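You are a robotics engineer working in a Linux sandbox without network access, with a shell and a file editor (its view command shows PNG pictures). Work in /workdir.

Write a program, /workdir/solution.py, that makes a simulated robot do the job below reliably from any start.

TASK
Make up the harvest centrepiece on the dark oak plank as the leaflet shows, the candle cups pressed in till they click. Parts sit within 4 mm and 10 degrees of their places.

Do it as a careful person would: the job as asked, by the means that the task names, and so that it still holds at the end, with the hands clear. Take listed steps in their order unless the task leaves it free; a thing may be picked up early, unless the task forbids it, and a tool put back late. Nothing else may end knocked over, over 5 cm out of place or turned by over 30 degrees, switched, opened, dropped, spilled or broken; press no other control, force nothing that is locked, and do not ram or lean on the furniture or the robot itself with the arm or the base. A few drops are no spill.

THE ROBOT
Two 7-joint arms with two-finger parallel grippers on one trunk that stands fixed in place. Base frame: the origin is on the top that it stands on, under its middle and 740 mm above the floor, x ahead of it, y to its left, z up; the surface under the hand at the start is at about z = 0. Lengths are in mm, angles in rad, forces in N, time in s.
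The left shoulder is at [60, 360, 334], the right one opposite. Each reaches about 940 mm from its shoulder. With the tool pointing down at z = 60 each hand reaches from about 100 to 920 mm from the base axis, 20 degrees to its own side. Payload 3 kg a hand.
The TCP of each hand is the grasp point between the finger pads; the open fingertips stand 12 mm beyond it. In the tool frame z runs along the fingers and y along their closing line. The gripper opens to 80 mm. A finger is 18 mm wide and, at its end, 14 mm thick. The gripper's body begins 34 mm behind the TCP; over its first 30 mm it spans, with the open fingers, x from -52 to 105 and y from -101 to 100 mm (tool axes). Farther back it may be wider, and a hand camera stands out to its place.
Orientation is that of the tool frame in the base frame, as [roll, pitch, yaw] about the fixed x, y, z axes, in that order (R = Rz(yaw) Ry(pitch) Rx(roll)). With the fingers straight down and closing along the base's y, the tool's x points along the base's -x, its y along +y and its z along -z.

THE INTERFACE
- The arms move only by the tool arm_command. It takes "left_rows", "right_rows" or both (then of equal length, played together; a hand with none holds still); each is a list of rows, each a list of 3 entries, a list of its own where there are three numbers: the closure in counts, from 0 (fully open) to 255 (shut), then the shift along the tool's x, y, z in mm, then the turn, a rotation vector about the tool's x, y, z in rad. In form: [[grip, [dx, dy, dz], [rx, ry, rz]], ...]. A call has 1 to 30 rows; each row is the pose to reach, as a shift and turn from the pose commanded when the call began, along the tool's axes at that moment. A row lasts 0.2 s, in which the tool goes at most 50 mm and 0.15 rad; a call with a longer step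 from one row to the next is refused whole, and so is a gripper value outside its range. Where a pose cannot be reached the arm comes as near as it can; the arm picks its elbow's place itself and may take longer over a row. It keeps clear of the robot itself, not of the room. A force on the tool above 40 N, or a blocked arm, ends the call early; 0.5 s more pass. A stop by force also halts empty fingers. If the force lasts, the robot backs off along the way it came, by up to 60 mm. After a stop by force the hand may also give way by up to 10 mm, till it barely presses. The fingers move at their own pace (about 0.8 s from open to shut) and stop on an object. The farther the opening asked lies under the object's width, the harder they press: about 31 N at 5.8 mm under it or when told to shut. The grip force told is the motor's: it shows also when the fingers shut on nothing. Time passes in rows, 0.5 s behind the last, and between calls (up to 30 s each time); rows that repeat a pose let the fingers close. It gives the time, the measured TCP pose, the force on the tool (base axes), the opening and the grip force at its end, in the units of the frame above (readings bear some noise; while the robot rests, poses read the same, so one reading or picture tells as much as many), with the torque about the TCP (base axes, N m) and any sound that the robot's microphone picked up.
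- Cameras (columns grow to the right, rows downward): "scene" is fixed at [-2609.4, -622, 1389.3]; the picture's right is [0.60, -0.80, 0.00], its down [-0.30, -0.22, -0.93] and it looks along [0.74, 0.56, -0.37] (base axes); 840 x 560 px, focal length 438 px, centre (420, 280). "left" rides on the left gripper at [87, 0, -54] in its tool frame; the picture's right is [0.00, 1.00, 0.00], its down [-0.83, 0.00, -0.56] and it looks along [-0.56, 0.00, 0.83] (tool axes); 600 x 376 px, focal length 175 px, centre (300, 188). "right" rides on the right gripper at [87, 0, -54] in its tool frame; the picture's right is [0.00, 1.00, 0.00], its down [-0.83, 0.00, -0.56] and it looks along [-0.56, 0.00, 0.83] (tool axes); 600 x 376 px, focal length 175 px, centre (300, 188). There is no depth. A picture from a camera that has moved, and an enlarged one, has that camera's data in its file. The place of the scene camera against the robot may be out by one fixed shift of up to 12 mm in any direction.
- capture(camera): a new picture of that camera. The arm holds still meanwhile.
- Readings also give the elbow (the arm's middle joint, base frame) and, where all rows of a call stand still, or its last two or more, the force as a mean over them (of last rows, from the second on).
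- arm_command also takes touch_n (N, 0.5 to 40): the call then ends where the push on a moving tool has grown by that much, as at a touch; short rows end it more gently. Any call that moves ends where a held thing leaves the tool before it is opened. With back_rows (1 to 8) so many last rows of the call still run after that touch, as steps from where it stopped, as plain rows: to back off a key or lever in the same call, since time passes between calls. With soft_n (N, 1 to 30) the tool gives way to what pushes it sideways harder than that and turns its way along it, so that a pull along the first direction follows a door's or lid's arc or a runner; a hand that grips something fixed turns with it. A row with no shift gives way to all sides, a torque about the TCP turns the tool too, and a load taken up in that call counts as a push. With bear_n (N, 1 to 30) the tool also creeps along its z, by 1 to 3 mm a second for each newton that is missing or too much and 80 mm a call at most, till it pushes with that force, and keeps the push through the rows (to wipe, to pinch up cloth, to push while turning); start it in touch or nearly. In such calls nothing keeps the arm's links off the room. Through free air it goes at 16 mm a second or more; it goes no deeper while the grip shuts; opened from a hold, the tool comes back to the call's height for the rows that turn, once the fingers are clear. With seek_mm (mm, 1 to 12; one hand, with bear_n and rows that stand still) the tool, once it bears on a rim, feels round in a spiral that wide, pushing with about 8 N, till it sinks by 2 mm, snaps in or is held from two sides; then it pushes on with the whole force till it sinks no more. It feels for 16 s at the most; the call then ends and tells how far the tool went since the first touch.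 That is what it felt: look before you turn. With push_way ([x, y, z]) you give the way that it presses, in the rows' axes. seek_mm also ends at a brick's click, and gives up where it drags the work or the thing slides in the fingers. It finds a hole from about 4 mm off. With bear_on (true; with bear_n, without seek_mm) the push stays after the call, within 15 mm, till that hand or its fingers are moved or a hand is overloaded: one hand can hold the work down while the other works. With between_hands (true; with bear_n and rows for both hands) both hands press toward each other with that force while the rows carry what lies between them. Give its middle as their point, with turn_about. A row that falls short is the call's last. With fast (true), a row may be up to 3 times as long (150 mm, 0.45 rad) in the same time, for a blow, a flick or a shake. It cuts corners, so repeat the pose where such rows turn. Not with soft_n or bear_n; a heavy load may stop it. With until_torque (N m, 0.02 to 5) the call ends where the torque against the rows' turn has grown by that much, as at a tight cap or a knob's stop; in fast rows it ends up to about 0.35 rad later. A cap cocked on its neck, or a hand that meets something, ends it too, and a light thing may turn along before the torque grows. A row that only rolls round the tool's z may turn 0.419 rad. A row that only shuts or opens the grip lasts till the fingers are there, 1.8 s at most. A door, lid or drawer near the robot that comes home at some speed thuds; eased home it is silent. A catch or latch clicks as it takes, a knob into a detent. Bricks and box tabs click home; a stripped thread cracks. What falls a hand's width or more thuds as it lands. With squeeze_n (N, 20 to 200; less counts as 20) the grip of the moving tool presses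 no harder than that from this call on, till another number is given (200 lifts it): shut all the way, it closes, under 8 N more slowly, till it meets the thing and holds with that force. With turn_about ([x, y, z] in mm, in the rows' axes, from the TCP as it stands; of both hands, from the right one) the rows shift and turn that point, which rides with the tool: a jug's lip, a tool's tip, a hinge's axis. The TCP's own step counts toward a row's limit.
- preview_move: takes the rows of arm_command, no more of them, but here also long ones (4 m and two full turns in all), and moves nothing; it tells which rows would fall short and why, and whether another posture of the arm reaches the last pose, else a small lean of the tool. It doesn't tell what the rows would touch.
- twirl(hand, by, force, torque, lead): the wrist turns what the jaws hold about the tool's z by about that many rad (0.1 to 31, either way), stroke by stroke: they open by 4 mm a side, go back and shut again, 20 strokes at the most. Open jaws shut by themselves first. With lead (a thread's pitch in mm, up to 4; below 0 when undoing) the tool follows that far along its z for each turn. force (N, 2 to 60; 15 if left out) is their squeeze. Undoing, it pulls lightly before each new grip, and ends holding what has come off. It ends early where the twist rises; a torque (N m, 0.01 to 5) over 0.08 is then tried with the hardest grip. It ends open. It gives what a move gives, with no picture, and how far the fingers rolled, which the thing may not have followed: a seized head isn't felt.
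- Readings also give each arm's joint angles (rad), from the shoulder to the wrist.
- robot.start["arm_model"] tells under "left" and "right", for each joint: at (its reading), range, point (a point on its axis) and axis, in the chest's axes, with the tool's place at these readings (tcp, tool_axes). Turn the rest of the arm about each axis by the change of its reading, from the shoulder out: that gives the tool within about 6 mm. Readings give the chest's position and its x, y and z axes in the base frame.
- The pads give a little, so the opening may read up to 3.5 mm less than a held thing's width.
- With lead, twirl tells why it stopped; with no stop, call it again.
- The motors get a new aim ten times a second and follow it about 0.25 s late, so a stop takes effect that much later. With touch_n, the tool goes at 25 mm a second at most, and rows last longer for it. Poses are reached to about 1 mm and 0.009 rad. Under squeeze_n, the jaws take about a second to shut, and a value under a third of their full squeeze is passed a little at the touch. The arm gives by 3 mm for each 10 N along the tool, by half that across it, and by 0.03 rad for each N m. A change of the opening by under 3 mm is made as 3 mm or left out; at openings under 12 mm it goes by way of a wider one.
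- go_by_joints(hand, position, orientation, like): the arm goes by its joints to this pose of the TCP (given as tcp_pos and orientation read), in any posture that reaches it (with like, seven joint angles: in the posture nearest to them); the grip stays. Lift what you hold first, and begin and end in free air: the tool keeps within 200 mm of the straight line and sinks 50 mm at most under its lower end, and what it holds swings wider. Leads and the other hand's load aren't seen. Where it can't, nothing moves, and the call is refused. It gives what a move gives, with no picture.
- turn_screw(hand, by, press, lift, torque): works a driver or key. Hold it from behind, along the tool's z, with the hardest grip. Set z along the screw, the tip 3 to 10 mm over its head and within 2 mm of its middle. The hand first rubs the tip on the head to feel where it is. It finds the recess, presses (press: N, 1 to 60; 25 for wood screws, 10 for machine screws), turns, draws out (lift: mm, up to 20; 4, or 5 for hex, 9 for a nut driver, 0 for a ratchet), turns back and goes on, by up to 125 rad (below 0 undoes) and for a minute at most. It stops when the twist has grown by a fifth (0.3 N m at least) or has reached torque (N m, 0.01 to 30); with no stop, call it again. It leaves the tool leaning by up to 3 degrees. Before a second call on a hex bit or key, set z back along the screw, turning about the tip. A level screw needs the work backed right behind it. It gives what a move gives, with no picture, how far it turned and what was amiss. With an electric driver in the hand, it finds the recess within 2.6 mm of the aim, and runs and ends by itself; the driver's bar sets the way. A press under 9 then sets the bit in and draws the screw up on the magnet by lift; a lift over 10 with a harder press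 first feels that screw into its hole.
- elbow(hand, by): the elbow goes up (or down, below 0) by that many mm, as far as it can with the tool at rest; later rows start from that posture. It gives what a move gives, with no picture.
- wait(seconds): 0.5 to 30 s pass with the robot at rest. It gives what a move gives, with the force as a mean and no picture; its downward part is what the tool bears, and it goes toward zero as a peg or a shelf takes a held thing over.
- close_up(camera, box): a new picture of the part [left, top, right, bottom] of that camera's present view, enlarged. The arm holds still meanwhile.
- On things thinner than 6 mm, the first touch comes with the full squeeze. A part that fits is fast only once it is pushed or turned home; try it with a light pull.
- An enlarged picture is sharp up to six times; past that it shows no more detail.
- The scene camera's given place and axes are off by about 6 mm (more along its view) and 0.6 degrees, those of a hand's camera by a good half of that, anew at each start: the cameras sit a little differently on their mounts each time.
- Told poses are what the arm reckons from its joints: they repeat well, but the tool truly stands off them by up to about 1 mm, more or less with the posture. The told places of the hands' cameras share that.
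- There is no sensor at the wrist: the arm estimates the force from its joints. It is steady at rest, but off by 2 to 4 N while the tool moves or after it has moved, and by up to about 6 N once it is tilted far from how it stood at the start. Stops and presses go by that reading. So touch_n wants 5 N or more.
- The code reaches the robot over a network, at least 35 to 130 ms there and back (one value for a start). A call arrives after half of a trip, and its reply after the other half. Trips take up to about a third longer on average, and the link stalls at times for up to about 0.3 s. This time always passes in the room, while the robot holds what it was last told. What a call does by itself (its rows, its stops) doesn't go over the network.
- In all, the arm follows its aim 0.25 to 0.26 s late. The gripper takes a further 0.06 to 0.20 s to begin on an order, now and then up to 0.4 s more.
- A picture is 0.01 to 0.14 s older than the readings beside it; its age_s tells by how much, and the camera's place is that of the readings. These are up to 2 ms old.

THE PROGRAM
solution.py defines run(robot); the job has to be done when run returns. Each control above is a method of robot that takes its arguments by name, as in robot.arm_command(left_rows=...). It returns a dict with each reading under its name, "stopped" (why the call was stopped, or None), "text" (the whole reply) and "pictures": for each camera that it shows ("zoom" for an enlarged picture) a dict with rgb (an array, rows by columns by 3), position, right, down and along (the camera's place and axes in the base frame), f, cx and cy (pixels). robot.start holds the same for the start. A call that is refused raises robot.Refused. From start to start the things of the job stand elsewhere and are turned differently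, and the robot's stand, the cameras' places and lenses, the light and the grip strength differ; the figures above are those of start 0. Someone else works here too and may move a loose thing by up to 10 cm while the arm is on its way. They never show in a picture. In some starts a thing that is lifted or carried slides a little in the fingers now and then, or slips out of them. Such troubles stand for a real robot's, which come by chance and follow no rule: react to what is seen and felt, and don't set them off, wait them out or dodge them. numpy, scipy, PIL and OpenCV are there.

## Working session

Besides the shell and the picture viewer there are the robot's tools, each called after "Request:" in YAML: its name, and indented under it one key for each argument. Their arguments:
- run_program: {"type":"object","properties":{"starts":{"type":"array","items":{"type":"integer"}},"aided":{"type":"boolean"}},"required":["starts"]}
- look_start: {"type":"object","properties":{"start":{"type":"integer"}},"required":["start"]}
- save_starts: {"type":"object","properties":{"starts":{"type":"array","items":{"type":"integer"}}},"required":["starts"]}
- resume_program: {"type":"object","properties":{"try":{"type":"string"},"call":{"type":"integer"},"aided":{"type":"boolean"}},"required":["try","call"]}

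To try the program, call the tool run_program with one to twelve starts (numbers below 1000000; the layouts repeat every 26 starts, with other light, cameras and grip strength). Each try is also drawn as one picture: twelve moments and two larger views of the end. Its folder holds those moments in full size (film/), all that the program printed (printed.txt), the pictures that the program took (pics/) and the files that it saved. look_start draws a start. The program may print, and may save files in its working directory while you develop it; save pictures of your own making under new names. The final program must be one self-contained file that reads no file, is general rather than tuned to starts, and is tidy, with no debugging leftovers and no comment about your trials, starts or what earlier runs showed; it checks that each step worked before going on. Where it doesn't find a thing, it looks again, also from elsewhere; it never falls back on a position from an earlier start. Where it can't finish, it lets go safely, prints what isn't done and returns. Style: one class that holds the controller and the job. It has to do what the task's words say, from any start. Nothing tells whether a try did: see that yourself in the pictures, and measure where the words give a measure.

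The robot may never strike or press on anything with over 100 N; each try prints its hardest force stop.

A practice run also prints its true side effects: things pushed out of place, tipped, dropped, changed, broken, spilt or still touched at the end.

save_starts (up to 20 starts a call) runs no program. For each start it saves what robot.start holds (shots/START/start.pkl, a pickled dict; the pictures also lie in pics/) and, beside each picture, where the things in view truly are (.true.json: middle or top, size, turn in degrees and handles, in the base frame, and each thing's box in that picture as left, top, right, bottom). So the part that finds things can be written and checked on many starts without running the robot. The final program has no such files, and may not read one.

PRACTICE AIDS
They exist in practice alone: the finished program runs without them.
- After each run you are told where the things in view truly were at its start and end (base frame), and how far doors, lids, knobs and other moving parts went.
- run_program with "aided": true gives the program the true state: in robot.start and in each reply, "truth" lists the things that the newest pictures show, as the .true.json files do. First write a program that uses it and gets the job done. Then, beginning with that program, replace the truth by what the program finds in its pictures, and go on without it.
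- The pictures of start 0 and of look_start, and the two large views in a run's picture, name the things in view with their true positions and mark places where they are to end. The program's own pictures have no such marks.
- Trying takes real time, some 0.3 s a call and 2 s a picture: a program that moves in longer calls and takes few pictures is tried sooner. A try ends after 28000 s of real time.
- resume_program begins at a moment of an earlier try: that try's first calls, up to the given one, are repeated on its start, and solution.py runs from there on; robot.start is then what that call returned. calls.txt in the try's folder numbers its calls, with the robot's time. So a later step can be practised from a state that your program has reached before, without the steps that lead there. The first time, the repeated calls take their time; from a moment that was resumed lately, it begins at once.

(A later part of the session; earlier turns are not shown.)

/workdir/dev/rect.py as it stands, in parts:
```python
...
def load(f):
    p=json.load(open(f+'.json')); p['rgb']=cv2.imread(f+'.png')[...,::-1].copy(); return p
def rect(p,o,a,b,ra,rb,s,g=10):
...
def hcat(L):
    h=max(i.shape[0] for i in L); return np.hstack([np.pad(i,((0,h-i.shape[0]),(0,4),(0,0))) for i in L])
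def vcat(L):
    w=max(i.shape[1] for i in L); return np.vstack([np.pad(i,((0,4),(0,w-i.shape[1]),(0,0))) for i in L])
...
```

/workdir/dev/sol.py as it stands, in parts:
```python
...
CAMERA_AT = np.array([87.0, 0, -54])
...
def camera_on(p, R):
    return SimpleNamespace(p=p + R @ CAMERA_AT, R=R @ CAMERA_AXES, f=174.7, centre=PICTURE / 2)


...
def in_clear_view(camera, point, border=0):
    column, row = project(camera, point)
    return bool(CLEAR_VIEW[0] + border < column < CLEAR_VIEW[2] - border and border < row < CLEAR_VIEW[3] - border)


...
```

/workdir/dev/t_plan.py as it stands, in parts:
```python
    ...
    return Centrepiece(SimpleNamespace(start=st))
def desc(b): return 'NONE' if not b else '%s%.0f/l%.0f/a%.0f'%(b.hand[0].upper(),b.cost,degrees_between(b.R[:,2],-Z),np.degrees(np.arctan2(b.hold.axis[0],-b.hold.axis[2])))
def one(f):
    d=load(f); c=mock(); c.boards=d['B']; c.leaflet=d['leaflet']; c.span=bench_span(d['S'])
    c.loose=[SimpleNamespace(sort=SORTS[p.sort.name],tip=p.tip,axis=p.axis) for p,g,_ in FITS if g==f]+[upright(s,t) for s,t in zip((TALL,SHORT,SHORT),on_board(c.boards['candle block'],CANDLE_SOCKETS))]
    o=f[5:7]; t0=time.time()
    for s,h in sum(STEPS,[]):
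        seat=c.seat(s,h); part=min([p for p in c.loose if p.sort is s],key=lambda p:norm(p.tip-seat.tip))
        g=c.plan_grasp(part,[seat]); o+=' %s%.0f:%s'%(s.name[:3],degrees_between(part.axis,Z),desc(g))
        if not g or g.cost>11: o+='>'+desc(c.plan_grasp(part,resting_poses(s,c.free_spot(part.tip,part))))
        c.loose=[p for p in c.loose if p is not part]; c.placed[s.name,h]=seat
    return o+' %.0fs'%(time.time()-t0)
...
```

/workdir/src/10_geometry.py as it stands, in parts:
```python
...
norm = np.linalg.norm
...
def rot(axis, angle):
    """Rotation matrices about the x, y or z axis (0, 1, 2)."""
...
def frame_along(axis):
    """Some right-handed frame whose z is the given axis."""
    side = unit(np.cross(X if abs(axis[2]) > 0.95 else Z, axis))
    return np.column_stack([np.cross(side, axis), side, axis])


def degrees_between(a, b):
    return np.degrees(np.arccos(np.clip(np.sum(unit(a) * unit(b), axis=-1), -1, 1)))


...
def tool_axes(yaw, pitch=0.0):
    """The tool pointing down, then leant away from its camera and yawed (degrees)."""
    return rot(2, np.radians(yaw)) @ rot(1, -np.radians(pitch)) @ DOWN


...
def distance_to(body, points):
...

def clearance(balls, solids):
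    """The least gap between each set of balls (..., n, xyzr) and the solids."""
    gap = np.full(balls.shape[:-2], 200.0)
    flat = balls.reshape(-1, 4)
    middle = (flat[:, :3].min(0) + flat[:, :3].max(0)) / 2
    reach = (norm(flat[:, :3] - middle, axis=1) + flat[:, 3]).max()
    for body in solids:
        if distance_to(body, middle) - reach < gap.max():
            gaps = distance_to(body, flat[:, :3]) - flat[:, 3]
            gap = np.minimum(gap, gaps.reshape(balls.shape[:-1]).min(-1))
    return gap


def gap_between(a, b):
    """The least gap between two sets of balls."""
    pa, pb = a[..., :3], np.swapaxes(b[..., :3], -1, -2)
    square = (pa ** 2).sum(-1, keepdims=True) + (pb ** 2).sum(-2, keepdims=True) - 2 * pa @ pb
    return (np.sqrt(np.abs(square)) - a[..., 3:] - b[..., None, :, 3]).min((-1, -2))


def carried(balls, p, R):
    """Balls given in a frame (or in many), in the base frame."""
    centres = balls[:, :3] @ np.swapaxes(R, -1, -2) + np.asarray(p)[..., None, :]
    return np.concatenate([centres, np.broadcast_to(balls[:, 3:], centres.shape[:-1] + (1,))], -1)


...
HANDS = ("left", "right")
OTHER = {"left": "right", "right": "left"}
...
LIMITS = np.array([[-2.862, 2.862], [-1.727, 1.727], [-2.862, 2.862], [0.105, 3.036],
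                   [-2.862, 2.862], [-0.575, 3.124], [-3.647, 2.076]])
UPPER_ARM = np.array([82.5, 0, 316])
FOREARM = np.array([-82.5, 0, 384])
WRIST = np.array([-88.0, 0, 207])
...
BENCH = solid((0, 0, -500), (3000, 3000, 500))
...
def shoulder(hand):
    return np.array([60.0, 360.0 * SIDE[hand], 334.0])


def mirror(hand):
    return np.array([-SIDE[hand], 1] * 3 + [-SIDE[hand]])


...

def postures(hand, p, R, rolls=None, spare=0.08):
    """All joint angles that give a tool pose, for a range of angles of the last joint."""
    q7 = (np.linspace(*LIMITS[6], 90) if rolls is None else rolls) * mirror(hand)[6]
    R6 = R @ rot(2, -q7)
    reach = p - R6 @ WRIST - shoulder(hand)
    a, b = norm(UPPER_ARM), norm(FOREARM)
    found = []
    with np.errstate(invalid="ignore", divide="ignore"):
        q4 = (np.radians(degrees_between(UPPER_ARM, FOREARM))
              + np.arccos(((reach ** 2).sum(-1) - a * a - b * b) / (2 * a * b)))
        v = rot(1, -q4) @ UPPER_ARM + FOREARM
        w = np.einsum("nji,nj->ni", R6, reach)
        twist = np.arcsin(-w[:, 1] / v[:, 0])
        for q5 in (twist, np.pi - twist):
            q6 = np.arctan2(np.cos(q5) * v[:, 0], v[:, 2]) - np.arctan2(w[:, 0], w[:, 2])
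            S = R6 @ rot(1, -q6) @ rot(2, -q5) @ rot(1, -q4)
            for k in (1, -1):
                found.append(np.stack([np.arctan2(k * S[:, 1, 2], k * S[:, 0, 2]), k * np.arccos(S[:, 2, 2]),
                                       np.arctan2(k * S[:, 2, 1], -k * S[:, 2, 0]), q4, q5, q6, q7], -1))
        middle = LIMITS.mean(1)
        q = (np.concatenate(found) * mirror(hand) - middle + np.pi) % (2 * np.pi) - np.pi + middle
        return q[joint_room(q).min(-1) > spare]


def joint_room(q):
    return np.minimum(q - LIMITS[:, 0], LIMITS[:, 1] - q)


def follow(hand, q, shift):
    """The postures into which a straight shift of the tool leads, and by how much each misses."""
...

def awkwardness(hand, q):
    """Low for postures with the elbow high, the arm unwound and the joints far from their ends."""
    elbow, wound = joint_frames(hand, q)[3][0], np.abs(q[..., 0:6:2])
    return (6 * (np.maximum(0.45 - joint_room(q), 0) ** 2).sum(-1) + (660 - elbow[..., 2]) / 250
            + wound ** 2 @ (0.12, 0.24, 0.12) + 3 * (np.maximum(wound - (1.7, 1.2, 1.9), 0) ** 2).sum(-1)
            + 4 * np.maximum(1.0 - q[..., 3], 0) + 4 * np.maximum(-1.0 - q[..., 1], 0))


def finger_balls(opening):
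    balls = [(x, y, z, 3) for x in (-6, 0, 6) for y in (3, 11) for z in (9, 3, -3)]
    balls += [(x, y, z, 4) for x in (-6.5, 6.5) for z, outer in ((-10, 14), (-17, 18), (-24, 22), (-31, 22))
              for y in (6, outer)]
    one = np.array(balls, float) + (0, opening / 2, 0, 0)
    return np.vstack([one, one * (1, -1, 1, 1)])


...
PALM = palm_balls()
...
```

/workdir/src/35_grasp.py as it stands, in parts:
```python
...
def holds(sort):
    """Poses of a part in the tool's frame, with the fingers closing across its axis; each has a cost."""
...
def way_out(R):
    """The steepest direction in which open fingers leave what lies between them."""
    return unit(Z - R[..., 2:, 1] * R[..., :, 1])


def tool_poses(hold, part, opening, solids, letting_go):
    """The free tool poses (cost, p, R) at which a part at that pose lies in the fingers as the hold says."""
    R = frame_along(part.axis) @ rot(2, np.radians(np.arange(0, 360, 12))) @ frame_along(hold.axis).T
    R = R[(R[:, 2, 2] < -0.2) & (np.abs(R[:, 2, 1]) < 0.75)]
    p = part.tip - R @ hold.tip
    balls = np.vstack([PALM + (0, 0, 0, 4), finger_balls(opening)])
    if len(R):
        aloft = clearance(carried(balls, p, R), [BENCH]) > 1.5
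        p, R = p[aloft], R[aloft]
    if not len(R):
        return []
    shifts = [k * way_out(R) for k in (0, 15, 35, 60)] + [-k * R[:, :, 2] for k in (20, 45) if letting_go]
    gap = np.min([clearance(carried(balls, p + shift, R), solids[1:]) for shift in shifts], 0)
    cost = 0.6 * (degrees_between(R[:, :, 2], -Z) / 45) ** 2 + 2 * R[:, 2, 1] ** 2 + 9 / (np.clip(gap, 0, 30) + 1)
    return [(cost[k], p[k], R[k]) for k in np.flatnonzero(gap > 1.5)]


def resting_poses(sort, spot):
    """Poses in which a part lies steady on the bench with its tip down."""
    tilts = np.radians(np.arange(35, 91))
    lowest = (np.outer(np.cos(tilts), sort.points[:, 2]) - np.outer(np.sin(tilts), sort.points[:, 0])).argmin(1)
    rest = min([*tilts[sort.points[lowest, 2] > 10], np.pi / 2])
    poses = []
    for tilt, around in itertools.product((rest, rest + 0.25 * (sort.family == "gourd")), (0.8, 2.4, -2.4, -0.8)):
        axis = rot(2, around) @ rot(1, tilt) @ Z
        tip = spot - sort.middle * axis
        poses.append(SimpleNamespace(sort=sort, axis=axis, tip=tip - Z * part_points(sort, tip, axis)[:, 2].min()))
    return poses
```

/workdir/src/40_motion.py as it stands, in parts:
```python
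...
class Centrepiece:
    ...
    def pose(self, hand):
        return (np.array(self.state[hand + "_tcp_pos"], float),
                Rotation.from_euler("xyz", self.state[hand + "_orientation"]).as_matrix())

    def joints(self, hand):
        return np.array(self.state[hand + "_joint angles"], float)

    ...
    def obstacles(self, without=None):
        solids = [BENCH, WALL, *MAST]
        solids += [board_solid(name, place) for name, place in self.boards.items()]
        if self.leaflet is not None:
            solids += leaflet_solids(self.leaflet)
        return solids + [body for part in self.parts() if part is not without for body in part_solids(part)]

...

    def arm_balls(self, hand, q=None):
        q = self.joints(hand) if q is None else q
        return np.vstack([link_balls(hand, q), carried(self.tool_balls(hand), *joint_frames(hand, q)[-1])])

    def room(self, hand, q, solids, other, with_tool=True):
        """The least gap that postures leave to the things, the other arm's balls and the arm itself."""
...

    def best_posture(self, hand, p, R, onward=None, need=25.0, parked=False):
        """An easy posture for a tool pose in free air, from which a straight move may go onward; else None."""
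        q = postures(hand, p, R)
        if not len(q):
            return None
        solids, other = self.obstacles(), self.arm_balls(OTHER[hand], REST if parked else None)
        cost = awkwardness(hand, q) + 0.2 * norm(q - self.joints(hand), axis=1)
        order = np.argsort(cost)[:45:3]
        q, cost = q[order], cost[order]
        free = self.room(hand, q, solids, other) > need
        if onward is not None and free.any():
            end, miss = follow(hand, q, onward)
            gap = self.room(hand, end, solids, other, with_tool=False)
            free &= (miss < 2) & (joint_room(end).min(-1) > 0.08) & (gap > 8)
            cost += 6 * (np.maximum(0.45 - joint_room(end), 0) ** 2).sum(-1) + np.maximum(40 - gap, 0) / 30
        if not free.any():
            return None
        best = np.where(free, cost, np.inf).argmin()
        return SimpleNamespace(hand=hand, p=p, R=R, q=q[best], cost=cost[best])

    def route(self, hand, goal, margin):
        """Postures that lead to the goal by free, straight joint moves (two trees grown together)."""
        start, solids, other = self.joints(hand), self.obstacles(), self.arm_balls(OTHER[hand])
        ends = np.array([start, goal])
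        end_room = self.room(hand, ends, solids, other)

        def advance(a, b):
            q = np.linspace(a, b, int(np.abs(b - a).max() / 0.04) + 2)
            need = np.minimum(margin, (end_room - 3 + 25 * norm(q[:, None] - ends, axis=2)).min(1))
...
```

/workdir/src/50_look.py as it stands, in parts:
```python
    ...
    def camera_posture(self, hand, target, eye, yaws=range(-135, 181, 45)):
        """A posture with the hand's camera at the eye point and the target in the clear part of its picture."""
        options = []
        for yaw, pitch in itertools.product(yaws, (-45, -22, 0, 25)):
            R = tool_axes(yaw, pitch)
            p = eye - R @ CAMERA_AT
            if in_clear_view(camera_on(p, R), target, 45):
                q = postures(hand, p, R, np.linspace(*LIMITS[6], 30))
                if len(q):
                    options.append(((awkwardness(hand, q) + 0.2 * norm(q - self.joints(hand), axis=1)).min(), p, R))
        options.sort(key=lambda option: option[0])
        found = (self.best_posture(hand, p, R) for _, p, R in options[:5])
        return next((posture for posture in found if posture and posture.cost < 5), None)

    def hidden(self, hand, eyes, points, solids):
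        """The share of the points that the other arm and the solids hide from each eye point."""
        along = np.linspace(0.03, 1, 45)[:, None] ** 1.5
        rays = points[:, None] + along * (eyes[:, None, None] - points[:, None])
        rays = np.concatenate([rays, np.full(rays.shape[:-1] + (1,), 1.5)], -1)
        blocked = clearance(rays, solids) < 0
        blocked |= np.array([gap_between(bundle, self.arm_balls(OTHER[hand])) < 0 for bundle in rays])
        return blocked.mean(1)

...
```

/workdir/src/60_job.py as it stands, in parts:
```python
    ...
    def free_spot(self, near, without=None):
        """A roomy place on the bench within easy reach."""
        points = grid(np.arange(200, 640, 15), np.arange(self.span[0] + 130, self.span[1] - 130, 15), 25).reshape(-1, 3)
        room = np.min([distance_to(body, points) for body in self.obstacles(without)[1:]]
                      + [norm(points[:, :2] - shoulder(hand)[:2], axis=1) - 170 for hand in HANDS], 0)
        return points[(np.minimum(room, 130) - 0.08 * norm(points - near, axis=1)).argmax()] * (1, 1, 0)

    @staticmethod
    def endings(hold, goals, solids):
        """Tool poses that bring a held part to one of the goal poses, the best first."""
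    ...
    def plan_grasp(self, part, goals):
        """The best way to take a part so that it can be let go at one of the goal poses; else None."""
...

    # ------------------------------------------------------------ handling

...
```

View /workdir/v/b.png

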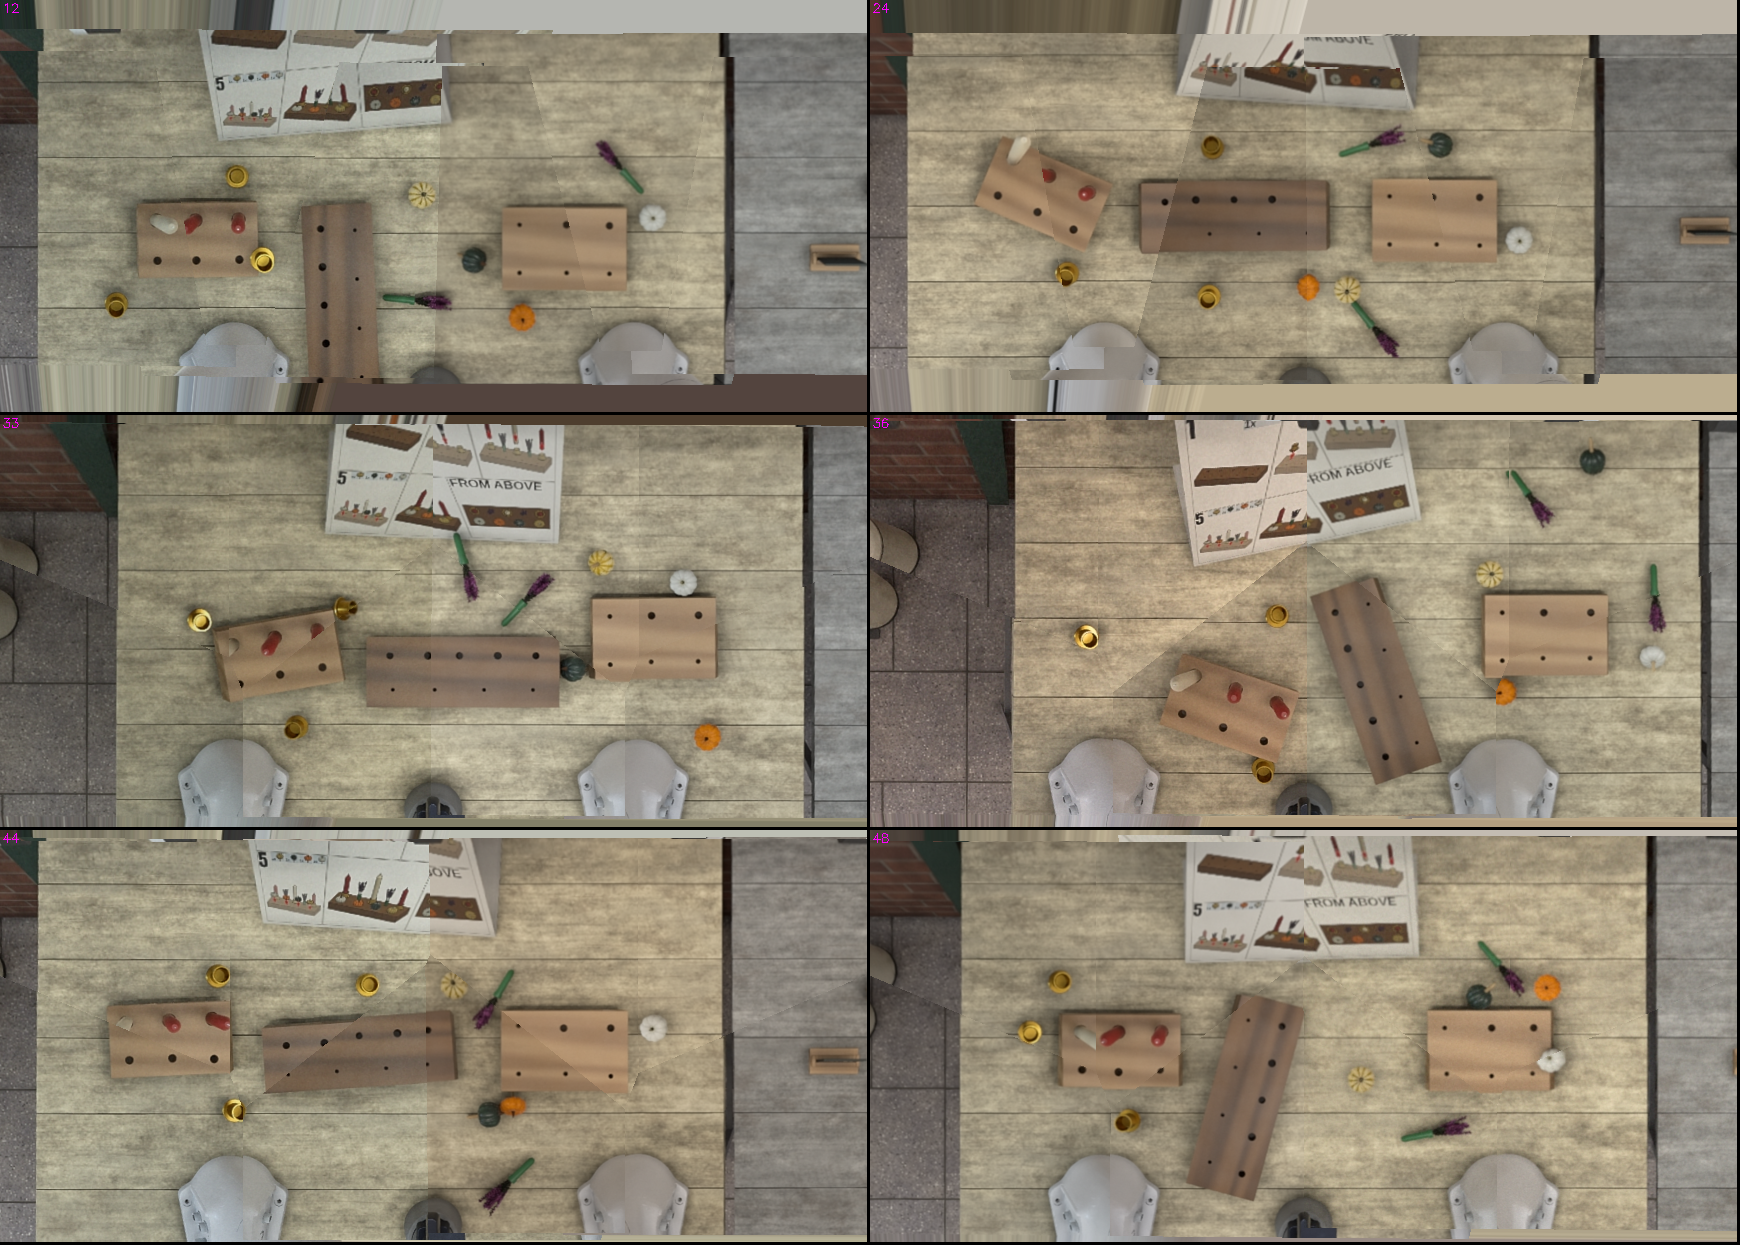

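```bash
cd /workdir; python3 - <<'E'
s=open('src/10_geometry.py').read()
i=s.index('def postures'); j=s.index('def joint_room')
s=s[:i]+'''def solutions(hand, p, R, count):
    """Joint angles (..., n, 7) for tool poses, over a range of angles of the last joint; nan where there are none."""
    q7 = np.linspace(LIMITS[6, 0] + 0.1, LIMITS[6, 1] - 0.1, count) * mirror(hand)[6]
    R6 = R[..., None, :, :] @ rot(2, -q7)
    reach = p[..., None, :] - R6 @ WRIST - shoulder(hand)
    a, b = norm(UPPER_ARM), norm(FOREARM)
    found = []
    with np.errstate(invalid="ignore", divide="ignore"):
        q4 = (np.radians(degrees_between(UPPER_ARM, FOREARM))
              + np.arccos(((reach ** 2).sum(-1) - a * a - b * b) / (2 * a * b)))
        v = rot(1, -q4) @ UPPER_ARM + FOREARM
        w = np.einsum("...ji,...j->...i", R6, reach)
        twist = np.arcsin(-w[..., 1] / v[..., 0])
        for q5 in (twist, np.pi - twist):
            q6 = np.arctan2(np.cos(q5) * v[..., 0], v[..., 2]) - np.arctan2(w[..., 0], w[..., 2])
            S = R6 @ rot(1, -q6) @ rot(2, -q5) @ rot(1, -q4)
            for k in (1, -1):
                q1, q3 = np.arctan2(k * S[..., 1, 2], k * S[..., 0, 2]), np.arctan2(k * S[..., 2, 1], -k * S[..., 2, 0])
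                found.append(np.stack([q1, k * np.arccos(S[..., 2, 2]), q3, q4, q5, q6, q7 + 0 * q6], -1))
        middle = LIMITS.mean(1)
        q = (np.concatenate(found, -2) * mirror(hand) - middle + np.pi) % (2 * np.pi) - np.pi + middle
        return np.where(joint_room(q).min(-1, keepdims=True) > 0.06, q, np.nan)


def postures(hand, p, R):
    q = solutions(hand, p, R, 90)
    return q[~np.isnan(q[:, 0])]


'''+s[j:]
i=s.index('def awkwardness'); j=s.index('def finger_balls')
s=s[:i]+'''def strain(q):
    return 6 * (np.maximum(0.45 - joint_room(q), 0) ** 2).sum(-1)


def awkwardness(q):
    """Low for postures with the elbow high, the arm unwound and the joints far from their ends."""
    elbow = UPPER_ARM[2] * np.cos(q[..., 1]) - UPPER_ARM[0] * np.sin(q[..., 1]) * np.cos(q[..., 2])
    wound = np.abs(q[..., 0:6:2])
    return (strain(q) + (norm(UPPER_ARM) - elbow) / 250 + wound ** 2 @ (0.12, 0.24, 0.12)
            + 3 * (np.maximum(wound - (1.7, 1.2, 1.9), 0) ** 2).sum(-1)
            + 4 * np.maximum(1.0 - q[..., 3], 0) + 4 * np.maximum(-1.0 - q[..., 1], 0))


def least_awkwardness(hand, p, R):
    """For many tool poses, the awkwardness of the easiest posture; infinite where none is found."""
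    return np.nan_to_num(awkwardness(solutions(hand, p, R, 24)), nan=np.inf).min(-1)


'''+s[j:]
open('src/10_geometry.py','w').write(s)

s=open('src/40_motion.py').read()
i=s.index('    def best_posture'); j=s.index('    def route')
s=s[:i]+'''    def best_posture(self, hand, p, R, onward=None, need=25.0, solids=None):
        """An easy posture for a tool pose in free air, from which a straight move may go onward; else None."""
        q = postures(hand, p, R)
        solids, other = solids or self.obstacles(), self.arm_balls(OTHER[hand])
        cost = awkwardness(q) + 0.2 * norm(q - self.joints(hand), axis=1)
        order = np.argsort(cost)[:60:1 + min(len(q) // 20, 3)]
        order = order[self.room(hand, q[order], solids, other) > need] if len(q) else order
        q, cost = q[order], cost[order]
        if onward is not None and len(q):
            end, miss = follow(hand, q, onward)
            gap = self.room(hand, end, solids, other, with_tool=False)
            free = (miss < 2) & (joint_room(end).min(-1) > 0.06) & (gap > 5)
            q, cost = q[free], (cost + strain(end) + np.maximum(40 - gap, 0) / 25)[free]
        return SimpleNamespace(hand=hand, q=q[cost.argmin()], cost=cost.min()) if len(q) else None

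'''+s[j:]
s=s.replace('''    def arm_balls(self, hand, q=None):
        q = self.joints(hand) if q is None else q
''','''    def arm_balls(self, hand):
        q = self.joints(hand)
''')
open('src/40_motion.py','w').write(s)

s=open('src/50_look.py').read()
i=s.index('        options = []\n        for yaw, pitch'); j=s.index('    def hidden')
s=s[:i]+'''        R = np.array([tool_axes(yaw, pitch) for yaw in yaws for pitch in (-45, -22, 0, 25)])
        p = eye - R @ CAMERA_AT
        cost = least_awkwardness(hand, p, R) + degrees_between(R[:, :, 0], self.pose(hand)[1][:, 0]) / 300
        order = [k for k in np.argsort(cost) if cost[k] < 4 and in_clear_view(camera_on(p[k], R[k]), target, 45)]
        found = (self.best_posture(hand, p[k], R[k]) for k in order[:5])
        return next((posture for posture in found if posture and posture.cost < 5), None)

'''+s[j:]
open('src/50_look.py','w').write(s)

s=open('src/35_grasp.py').read()
i=s.index('def tool_poses'); j=s.index('def resting_poses')
s=s[:i]+'''def tool_poses(holds, part, solids, letting_go):
    """All free tool poses at which a part at that pose lies in the fingers as one of the holds says.

    Each has its hold's number, the fingers' opening, the way up from it, and a cost for each hand."""
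    spins = frame_along(part.axis) @ rot(2, np.radians(np.arange(0, 360, 10)))
    R = (spins @ np.array([frame_along(hold.axis).T for hold in holds])[:, None]).reshape(-1, 3, 3)
    number = np.arange(len(R)) // len(spins)
    p = part.tip - np.einsum("nij,nj->ni", R, np.array([hold.tip for hold in holds])[number])
    ways = SimpleNamespace(p=p, R=R, number=number, gap=np.full(len(R), 30.0))

    def keep(chosen):
        vars(ways).update({name: values[chosen] for name, values in vars(ways).items()})

    def swept_gap(balls, lengths):
        if not len(ways.p):
            return ways.gap
        shifts = [k * (Z if letting_go else way_out(ways.R)) for k in lengths]
        shifts += [-k * ways.R[:, :, 2] for k in (20, 45) if letting_go]
        gap = np.min([clearance(carried(balls, ways.p + shift, ways.R), solids[1:], 30) for shift in shifts], 0)
        return np.where(clearance(carried(balls, ways.p, ways.R), [BENCH]) > 1.2, np.minimum(gap, ways.gap), 0)

    keep((R[:, 2, 2] < -0.2) & (np.abs(R[:, 2, 1]) < 0.75))
    plays = (12, 6) if letting_go else (18, 6)
    keep(swept_gap(finger_balls(part.sort.width + plays[-1])[::4], (0,)) > 1)
    ways.gap = swept_gap(PALM + (0, 0, 0, 3), (0, 25, 55))
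    keep(ways.gap > 1)
    gaps = [swept_gap(finger_balls(part.sort.width + play), (0, 20)) for play in plays]
    tight = np.array([np.where(gap > 1, 9 / (np.abs(gap) + 1) + 6 / play, np.inf) for gap, play in zip(gaps, plays)])
    ways.opening = part.sort.width + np.array(plays)[tight.argmin(0)]
    ways.risk = tight.min(0) + 0.6 * (degrees_between(ways.R[:, :, 2], -Z) / 45) ** 2 + 2 * ways.R[:, 2, 1] ** 2
    keep(ways.risk < np.inf)
    ways.up = 85 * (Z + 0 * ways.p if letting_go else way_out(ways.R))
    _, first, ways.twin = np.unique(np.rint(ways.R * 50).astype(int).reshape(-1, 9), True, True, axis=0)
    ways.cost = {hand: ways.risk + least_awkwardness(hand, (ways.p + ways.up)[first], ways.R[first])[ways.twin] + 0.5
                 for hand in HANDS}
    ways.solids, ways.checked = solids, {}
    return ways


def cheapest(ways, hand, count):
    """For each hold, the least cost of its tool poses."""
    least = np.full(count, np.inf)
    np.minimum.at(least, ways.number, ways.cost[hand])
    return least


'''+s[j:]
open('src/35_grasp.py','w').write(s)

s=open('src/10_geometry.py').read()
i=s.index('def clearance'); j=s.index('def gap_between')
s=s[:i]+'''def clearance(balls, solids, enough=60.0):
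    """The least gap between each set of balls (..., n, xyzr) and the solids, up to what is enough."""
    sets = balls.reshape(-1, *balls.shape[-2:])
    gap = np.full(len(sets), float(enough))
    middles = sets[:, :, :3].mean(1)
    reach = (norm(sets[:, :, :3] - middles[:, None], axis=2) + sets[:, :, 3]).max(1)
    for body in solids:
        near = distance_to(body, middles) - reach < gap
        if near.any():
            close = sets[near]
            gap[near] = np.minimum(gap[near], (distance_to(body, close[..., :3]) - close[..., 3]).min(1))
    return gap.reshape(balls.shape[:-2])


'''+s[j:]
open('src/10_geometry.py','w').write(s)

s=open('src/60_job.py').read()
i=s.index('    @staticmethod\n    def endings'); j=s.index('    # ------------------------------------------------------------ handling')
s=s[:i]+'''    def choose(self, holds, *stages):
        """The best hand and hold, with a move for each stage's tool poses; else None.

        The cheapest poses are checked for the whole arm, and priced anew, till the cheapest are all checked."""
        own = np.array([hold.cost for hold in holds])
        for _ in range(500):
            totals = {hand: own + sum(cheapest(ways, hand, len(holds)) for ways in stages) for hand in HANDS}
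            hand = min(HANDS, key=lambda hand: totals[hand].min())
            number = totals[hand].argmin()
            if totals[hand][number] > 40:
                break
            picks = [(ways, np.where(ways.number == number, ways.cost[hand], np.inf).argmin()) for ways in stages]
            unchecked = [(ways, k) for ways, k in picks if (hand, k) not in ways.checked]
            if not unchecked:
                return SimpleNamespace(hand=hand, hold=holds[number], cost=totals[hand][number],
                                       moves=[ways.checked[hand, k] for ways, k in picks])
            ways, k = unchecked[-1]
            move = self.best_posture(hand, ways.p[k] + ways.up[k], ways.R[k], -ways.up[k], 5, ways.solids)
            twins = ways.twin == ways.twin[k]
            ways.cost[hand][twins] = ways.risk[twins] + (move.cost if move else np.inf)
            ways.cost[hand][k] -= 1
            ways.checked[hand, k] = move and SimpleNamespace(**vars(move), p=ways.p[k], R=ways.R[k],
                                                             opening=ways.opening[k])
        return None

    def plan_direct(self, part, seat):
        solids, options = self.obstacles(part), holds(part.sort)
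        return self.choose(options, tool_poses(options, part, solids, False), tool_poses(options, seat, solids, True))

'''+s[j:]
open('src/60_job.py','w').write(s)
s=open('dev/t_plan.py').read()
s=s.replace("b.R[:,2]","b.moves[0].R[:,2]").replace("g=c.plan_grasp(part,[seat])","g=c.plan_direct(part,seat)").replace("o+='>'+desc(c.plan_grasp(part,resting_poses(s,c.free_spot(part.tip,part))))","H=holds(s); o+='[pick '+desc(c.choose(H,tool_poses(H,part,c.obstacles(part),False)))+' place '+desc(c.choose(H,tool_poses(H,seat,c.obstacles(part),True)))+']'")
open('dev/t_plan.py','w').write(s)
E
sh dev/build.sh; cd dev; python3 t_plan.py | tail -10
```

```text
12 can4:R4/l28/a24 can1:R3/l9/a-8 can0:L3/l32/a-32 hea82:NONE[pick R3/l12/a88 place L4/l48/a48] hea82:R4/l34/a48 tal0:L2/l32/a32 sho0:R5/l24/a-24 sho0:L1/l32/a-32 whi1:NONE[pick R1/l39/a-40 place NONE] ora1:L5/l23/a24 gre58:L3/l10/a-48 str1:R2/l7/a-8 17s
24 can1:L2/l15/a16 can1:R2/l7/a-8 can1:R6/l33/a32 hea82:NONE[pick R2/l22/a104 place L2/l48/a48] hea87:NONE[pick L3/l12/a-80 place L2/l48/a48] tal0:L0/l8/a8 sho0:L1/l24/a-24 sho0:L1/l16/a-16 whi1:R6/l33/a-32 ora1:R4/l1/a0 gre142:NONE[pick R1/l26/a-120 place R2/l16/a-16] str0:L3/l0/a0 16s
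29 can1:L1/l7/a-8 can0:R1/l8/a8 can1:R4/l16/a16 hea82:L7/l28/a56 hea86:R7/l30/a56 tal0:L1/l16/a16 sho0:L0/l8/a8 sho0:L1/l16/a-16 whi138:NONE[pick R3/l18/a-120 place L2/l0/a0] ora1:R4/l16/a-16 gre93:NONE[pick R4/l30/a-96 place L2/l0/a0] str143:NONE[pick NONE place L3/l16/a-16] 16s
33 can49:L2/l26/a-24 can3:R2/l14/a-16 can1:L2/l16/a-16 hea82:R3/l34/a48 hea96:R7/l32/a64 tal0:R3/l8/a8 sho0:L1/l16/a16 sho0:L2/l24/a-24 whi1:R3/l1/a0 ora2:R7/l42/a40 gre57:L11/l8/a-56[pick L2/l7/a-64 place L2/l16/a-16] str144:NONE[pick R1/l25/a-120 place L3/l0/a0] 16s
36 can2:NONE[pick NONE place L2/l8/a-8] can1:L1/l7/a8 can1:L3/l23/a24 hea82:R5/l35/a48 hea84:NONE[pick R1/l4/a88 place R3/l48/a48] tal0:R1/l16/a-16 sho0:L3/l16/a16 sho0:R1/l0/a0 whi136:NONE[pick R0/l18/a-120 place R7/l72/a72] ora1:L7/l23/a-24 gre140:NONE[pick R0/l22/a120 place L2/l16/a-16] str1:R2/l9/a-8 17s
39 can48:R5/l22/a-40 can1:L1/l8/a8 can3:L2/l22/a24 hea83:R4/l35/a48 hea84:R6/l28/a56 tal0:L1/l24/a-24 sho0:L1/l32/a32 sho0:L1/l24/a24 whi2:R4/l17/a-16 ora0:R3/l0/a0 gre146:NONE[pick NONE place R2/l16/a-16] str1:R4/l8/a-8 15s
44 can1:R4/l24/a-24 can1:L1/l8/a8 can2:L1/l17/a-16 hea82:NONE[pick R1/l14/a-96 place L2/l48/a48] hea83:NONE[pick L3/l15/a-72 place L2/l48/a48] tal0:L0/l8/a8 sho0:L1/l24/a24 sho0:L1/l16/a-16 whi0:R5/l16/a-16 ora55:NONE[pick NONE place R2/l8/a-8] gre84:L4/l28/a56 str4:R2/l4/a0 16s
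46 can1:L5/l47/a48 can1:L5/l32/a32 can106:L4/l50/a-56 hea83:R6/l35/a48 hea82:L9/l28/a56 tal0:L2/l24/a24 sho0:R3/l32/a-32 sho0:L0/l16/a16 whi1:R4/l7/a-8 ora57:L5/l17/a40 gre94:NONE[pick NONE place R1/l16/a-16] str4:L3/l6/a-8 14s
48 can1:R3/l17/a-16 can1:L2/l15/a-16 can1:L4/l40/a40 hea83:L13/l15/a72[pick L2/l13/a-96 place L2/l48/a48] hea81:NONE[pick R1/l7/a88 place R3/l48/a48] tal0:L1/l24/a24 sho0:L1/l24/a24 sho0:R2/l24/a-24 whi6:R5/l19/a-16 ora1:R3/l9/a-8 gre129:NONE[pick NONE place R2/l16/a-16] str2:R4/l2/a0 15s
49 can2:L3/l9/a-8 can49:R3/l9/a-40 can0:L2/l8/a8 hea56:R6/l11/a48 hea82:R4/l34/a48 tal0:L1/l16/a-16 sho0:L2/l16/a-16 sho0:L1/l16/a-16 whi138:NONE[pick R4/l53/a-88 place R3/l24/a-24] ora144:NONE[pick R0/l24/a-120 place L3/l8/a-8] gre64:R3/l18/a-48 str2:R2/l8/a-8 15s
```

```bash
cd /workdir; python3 - <<'E'
import sys; sys.path.insert(0,'dev')
from rect import *
d='runs/006_start24/pics/'
B=hcat([rect(load(d+'025_zoom'),[0,0,0],[1,0,0],[0,0,1],(-140,120),(-20,300),1.8,20),
    rect(load(d+'030_zoom'),[20,0,0],[0,1,0],[0,0,1],(-100,100),(-20,300),1.8,20),
    rect(load(d+'025_zoom'),[60,360,0],[.85,.53,0],[0,0,1],(-160,160),(-20,440),1.3,20)])
cv2.imwrite('v/b.png',vcat([B,hcat([load(d+'025_zoom')['rgb'][::-1,::-1],load(d+'030_zoom')['rgb'][::-1,::-1]])])[...,::-1])
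E
```

```text
(no output)
```

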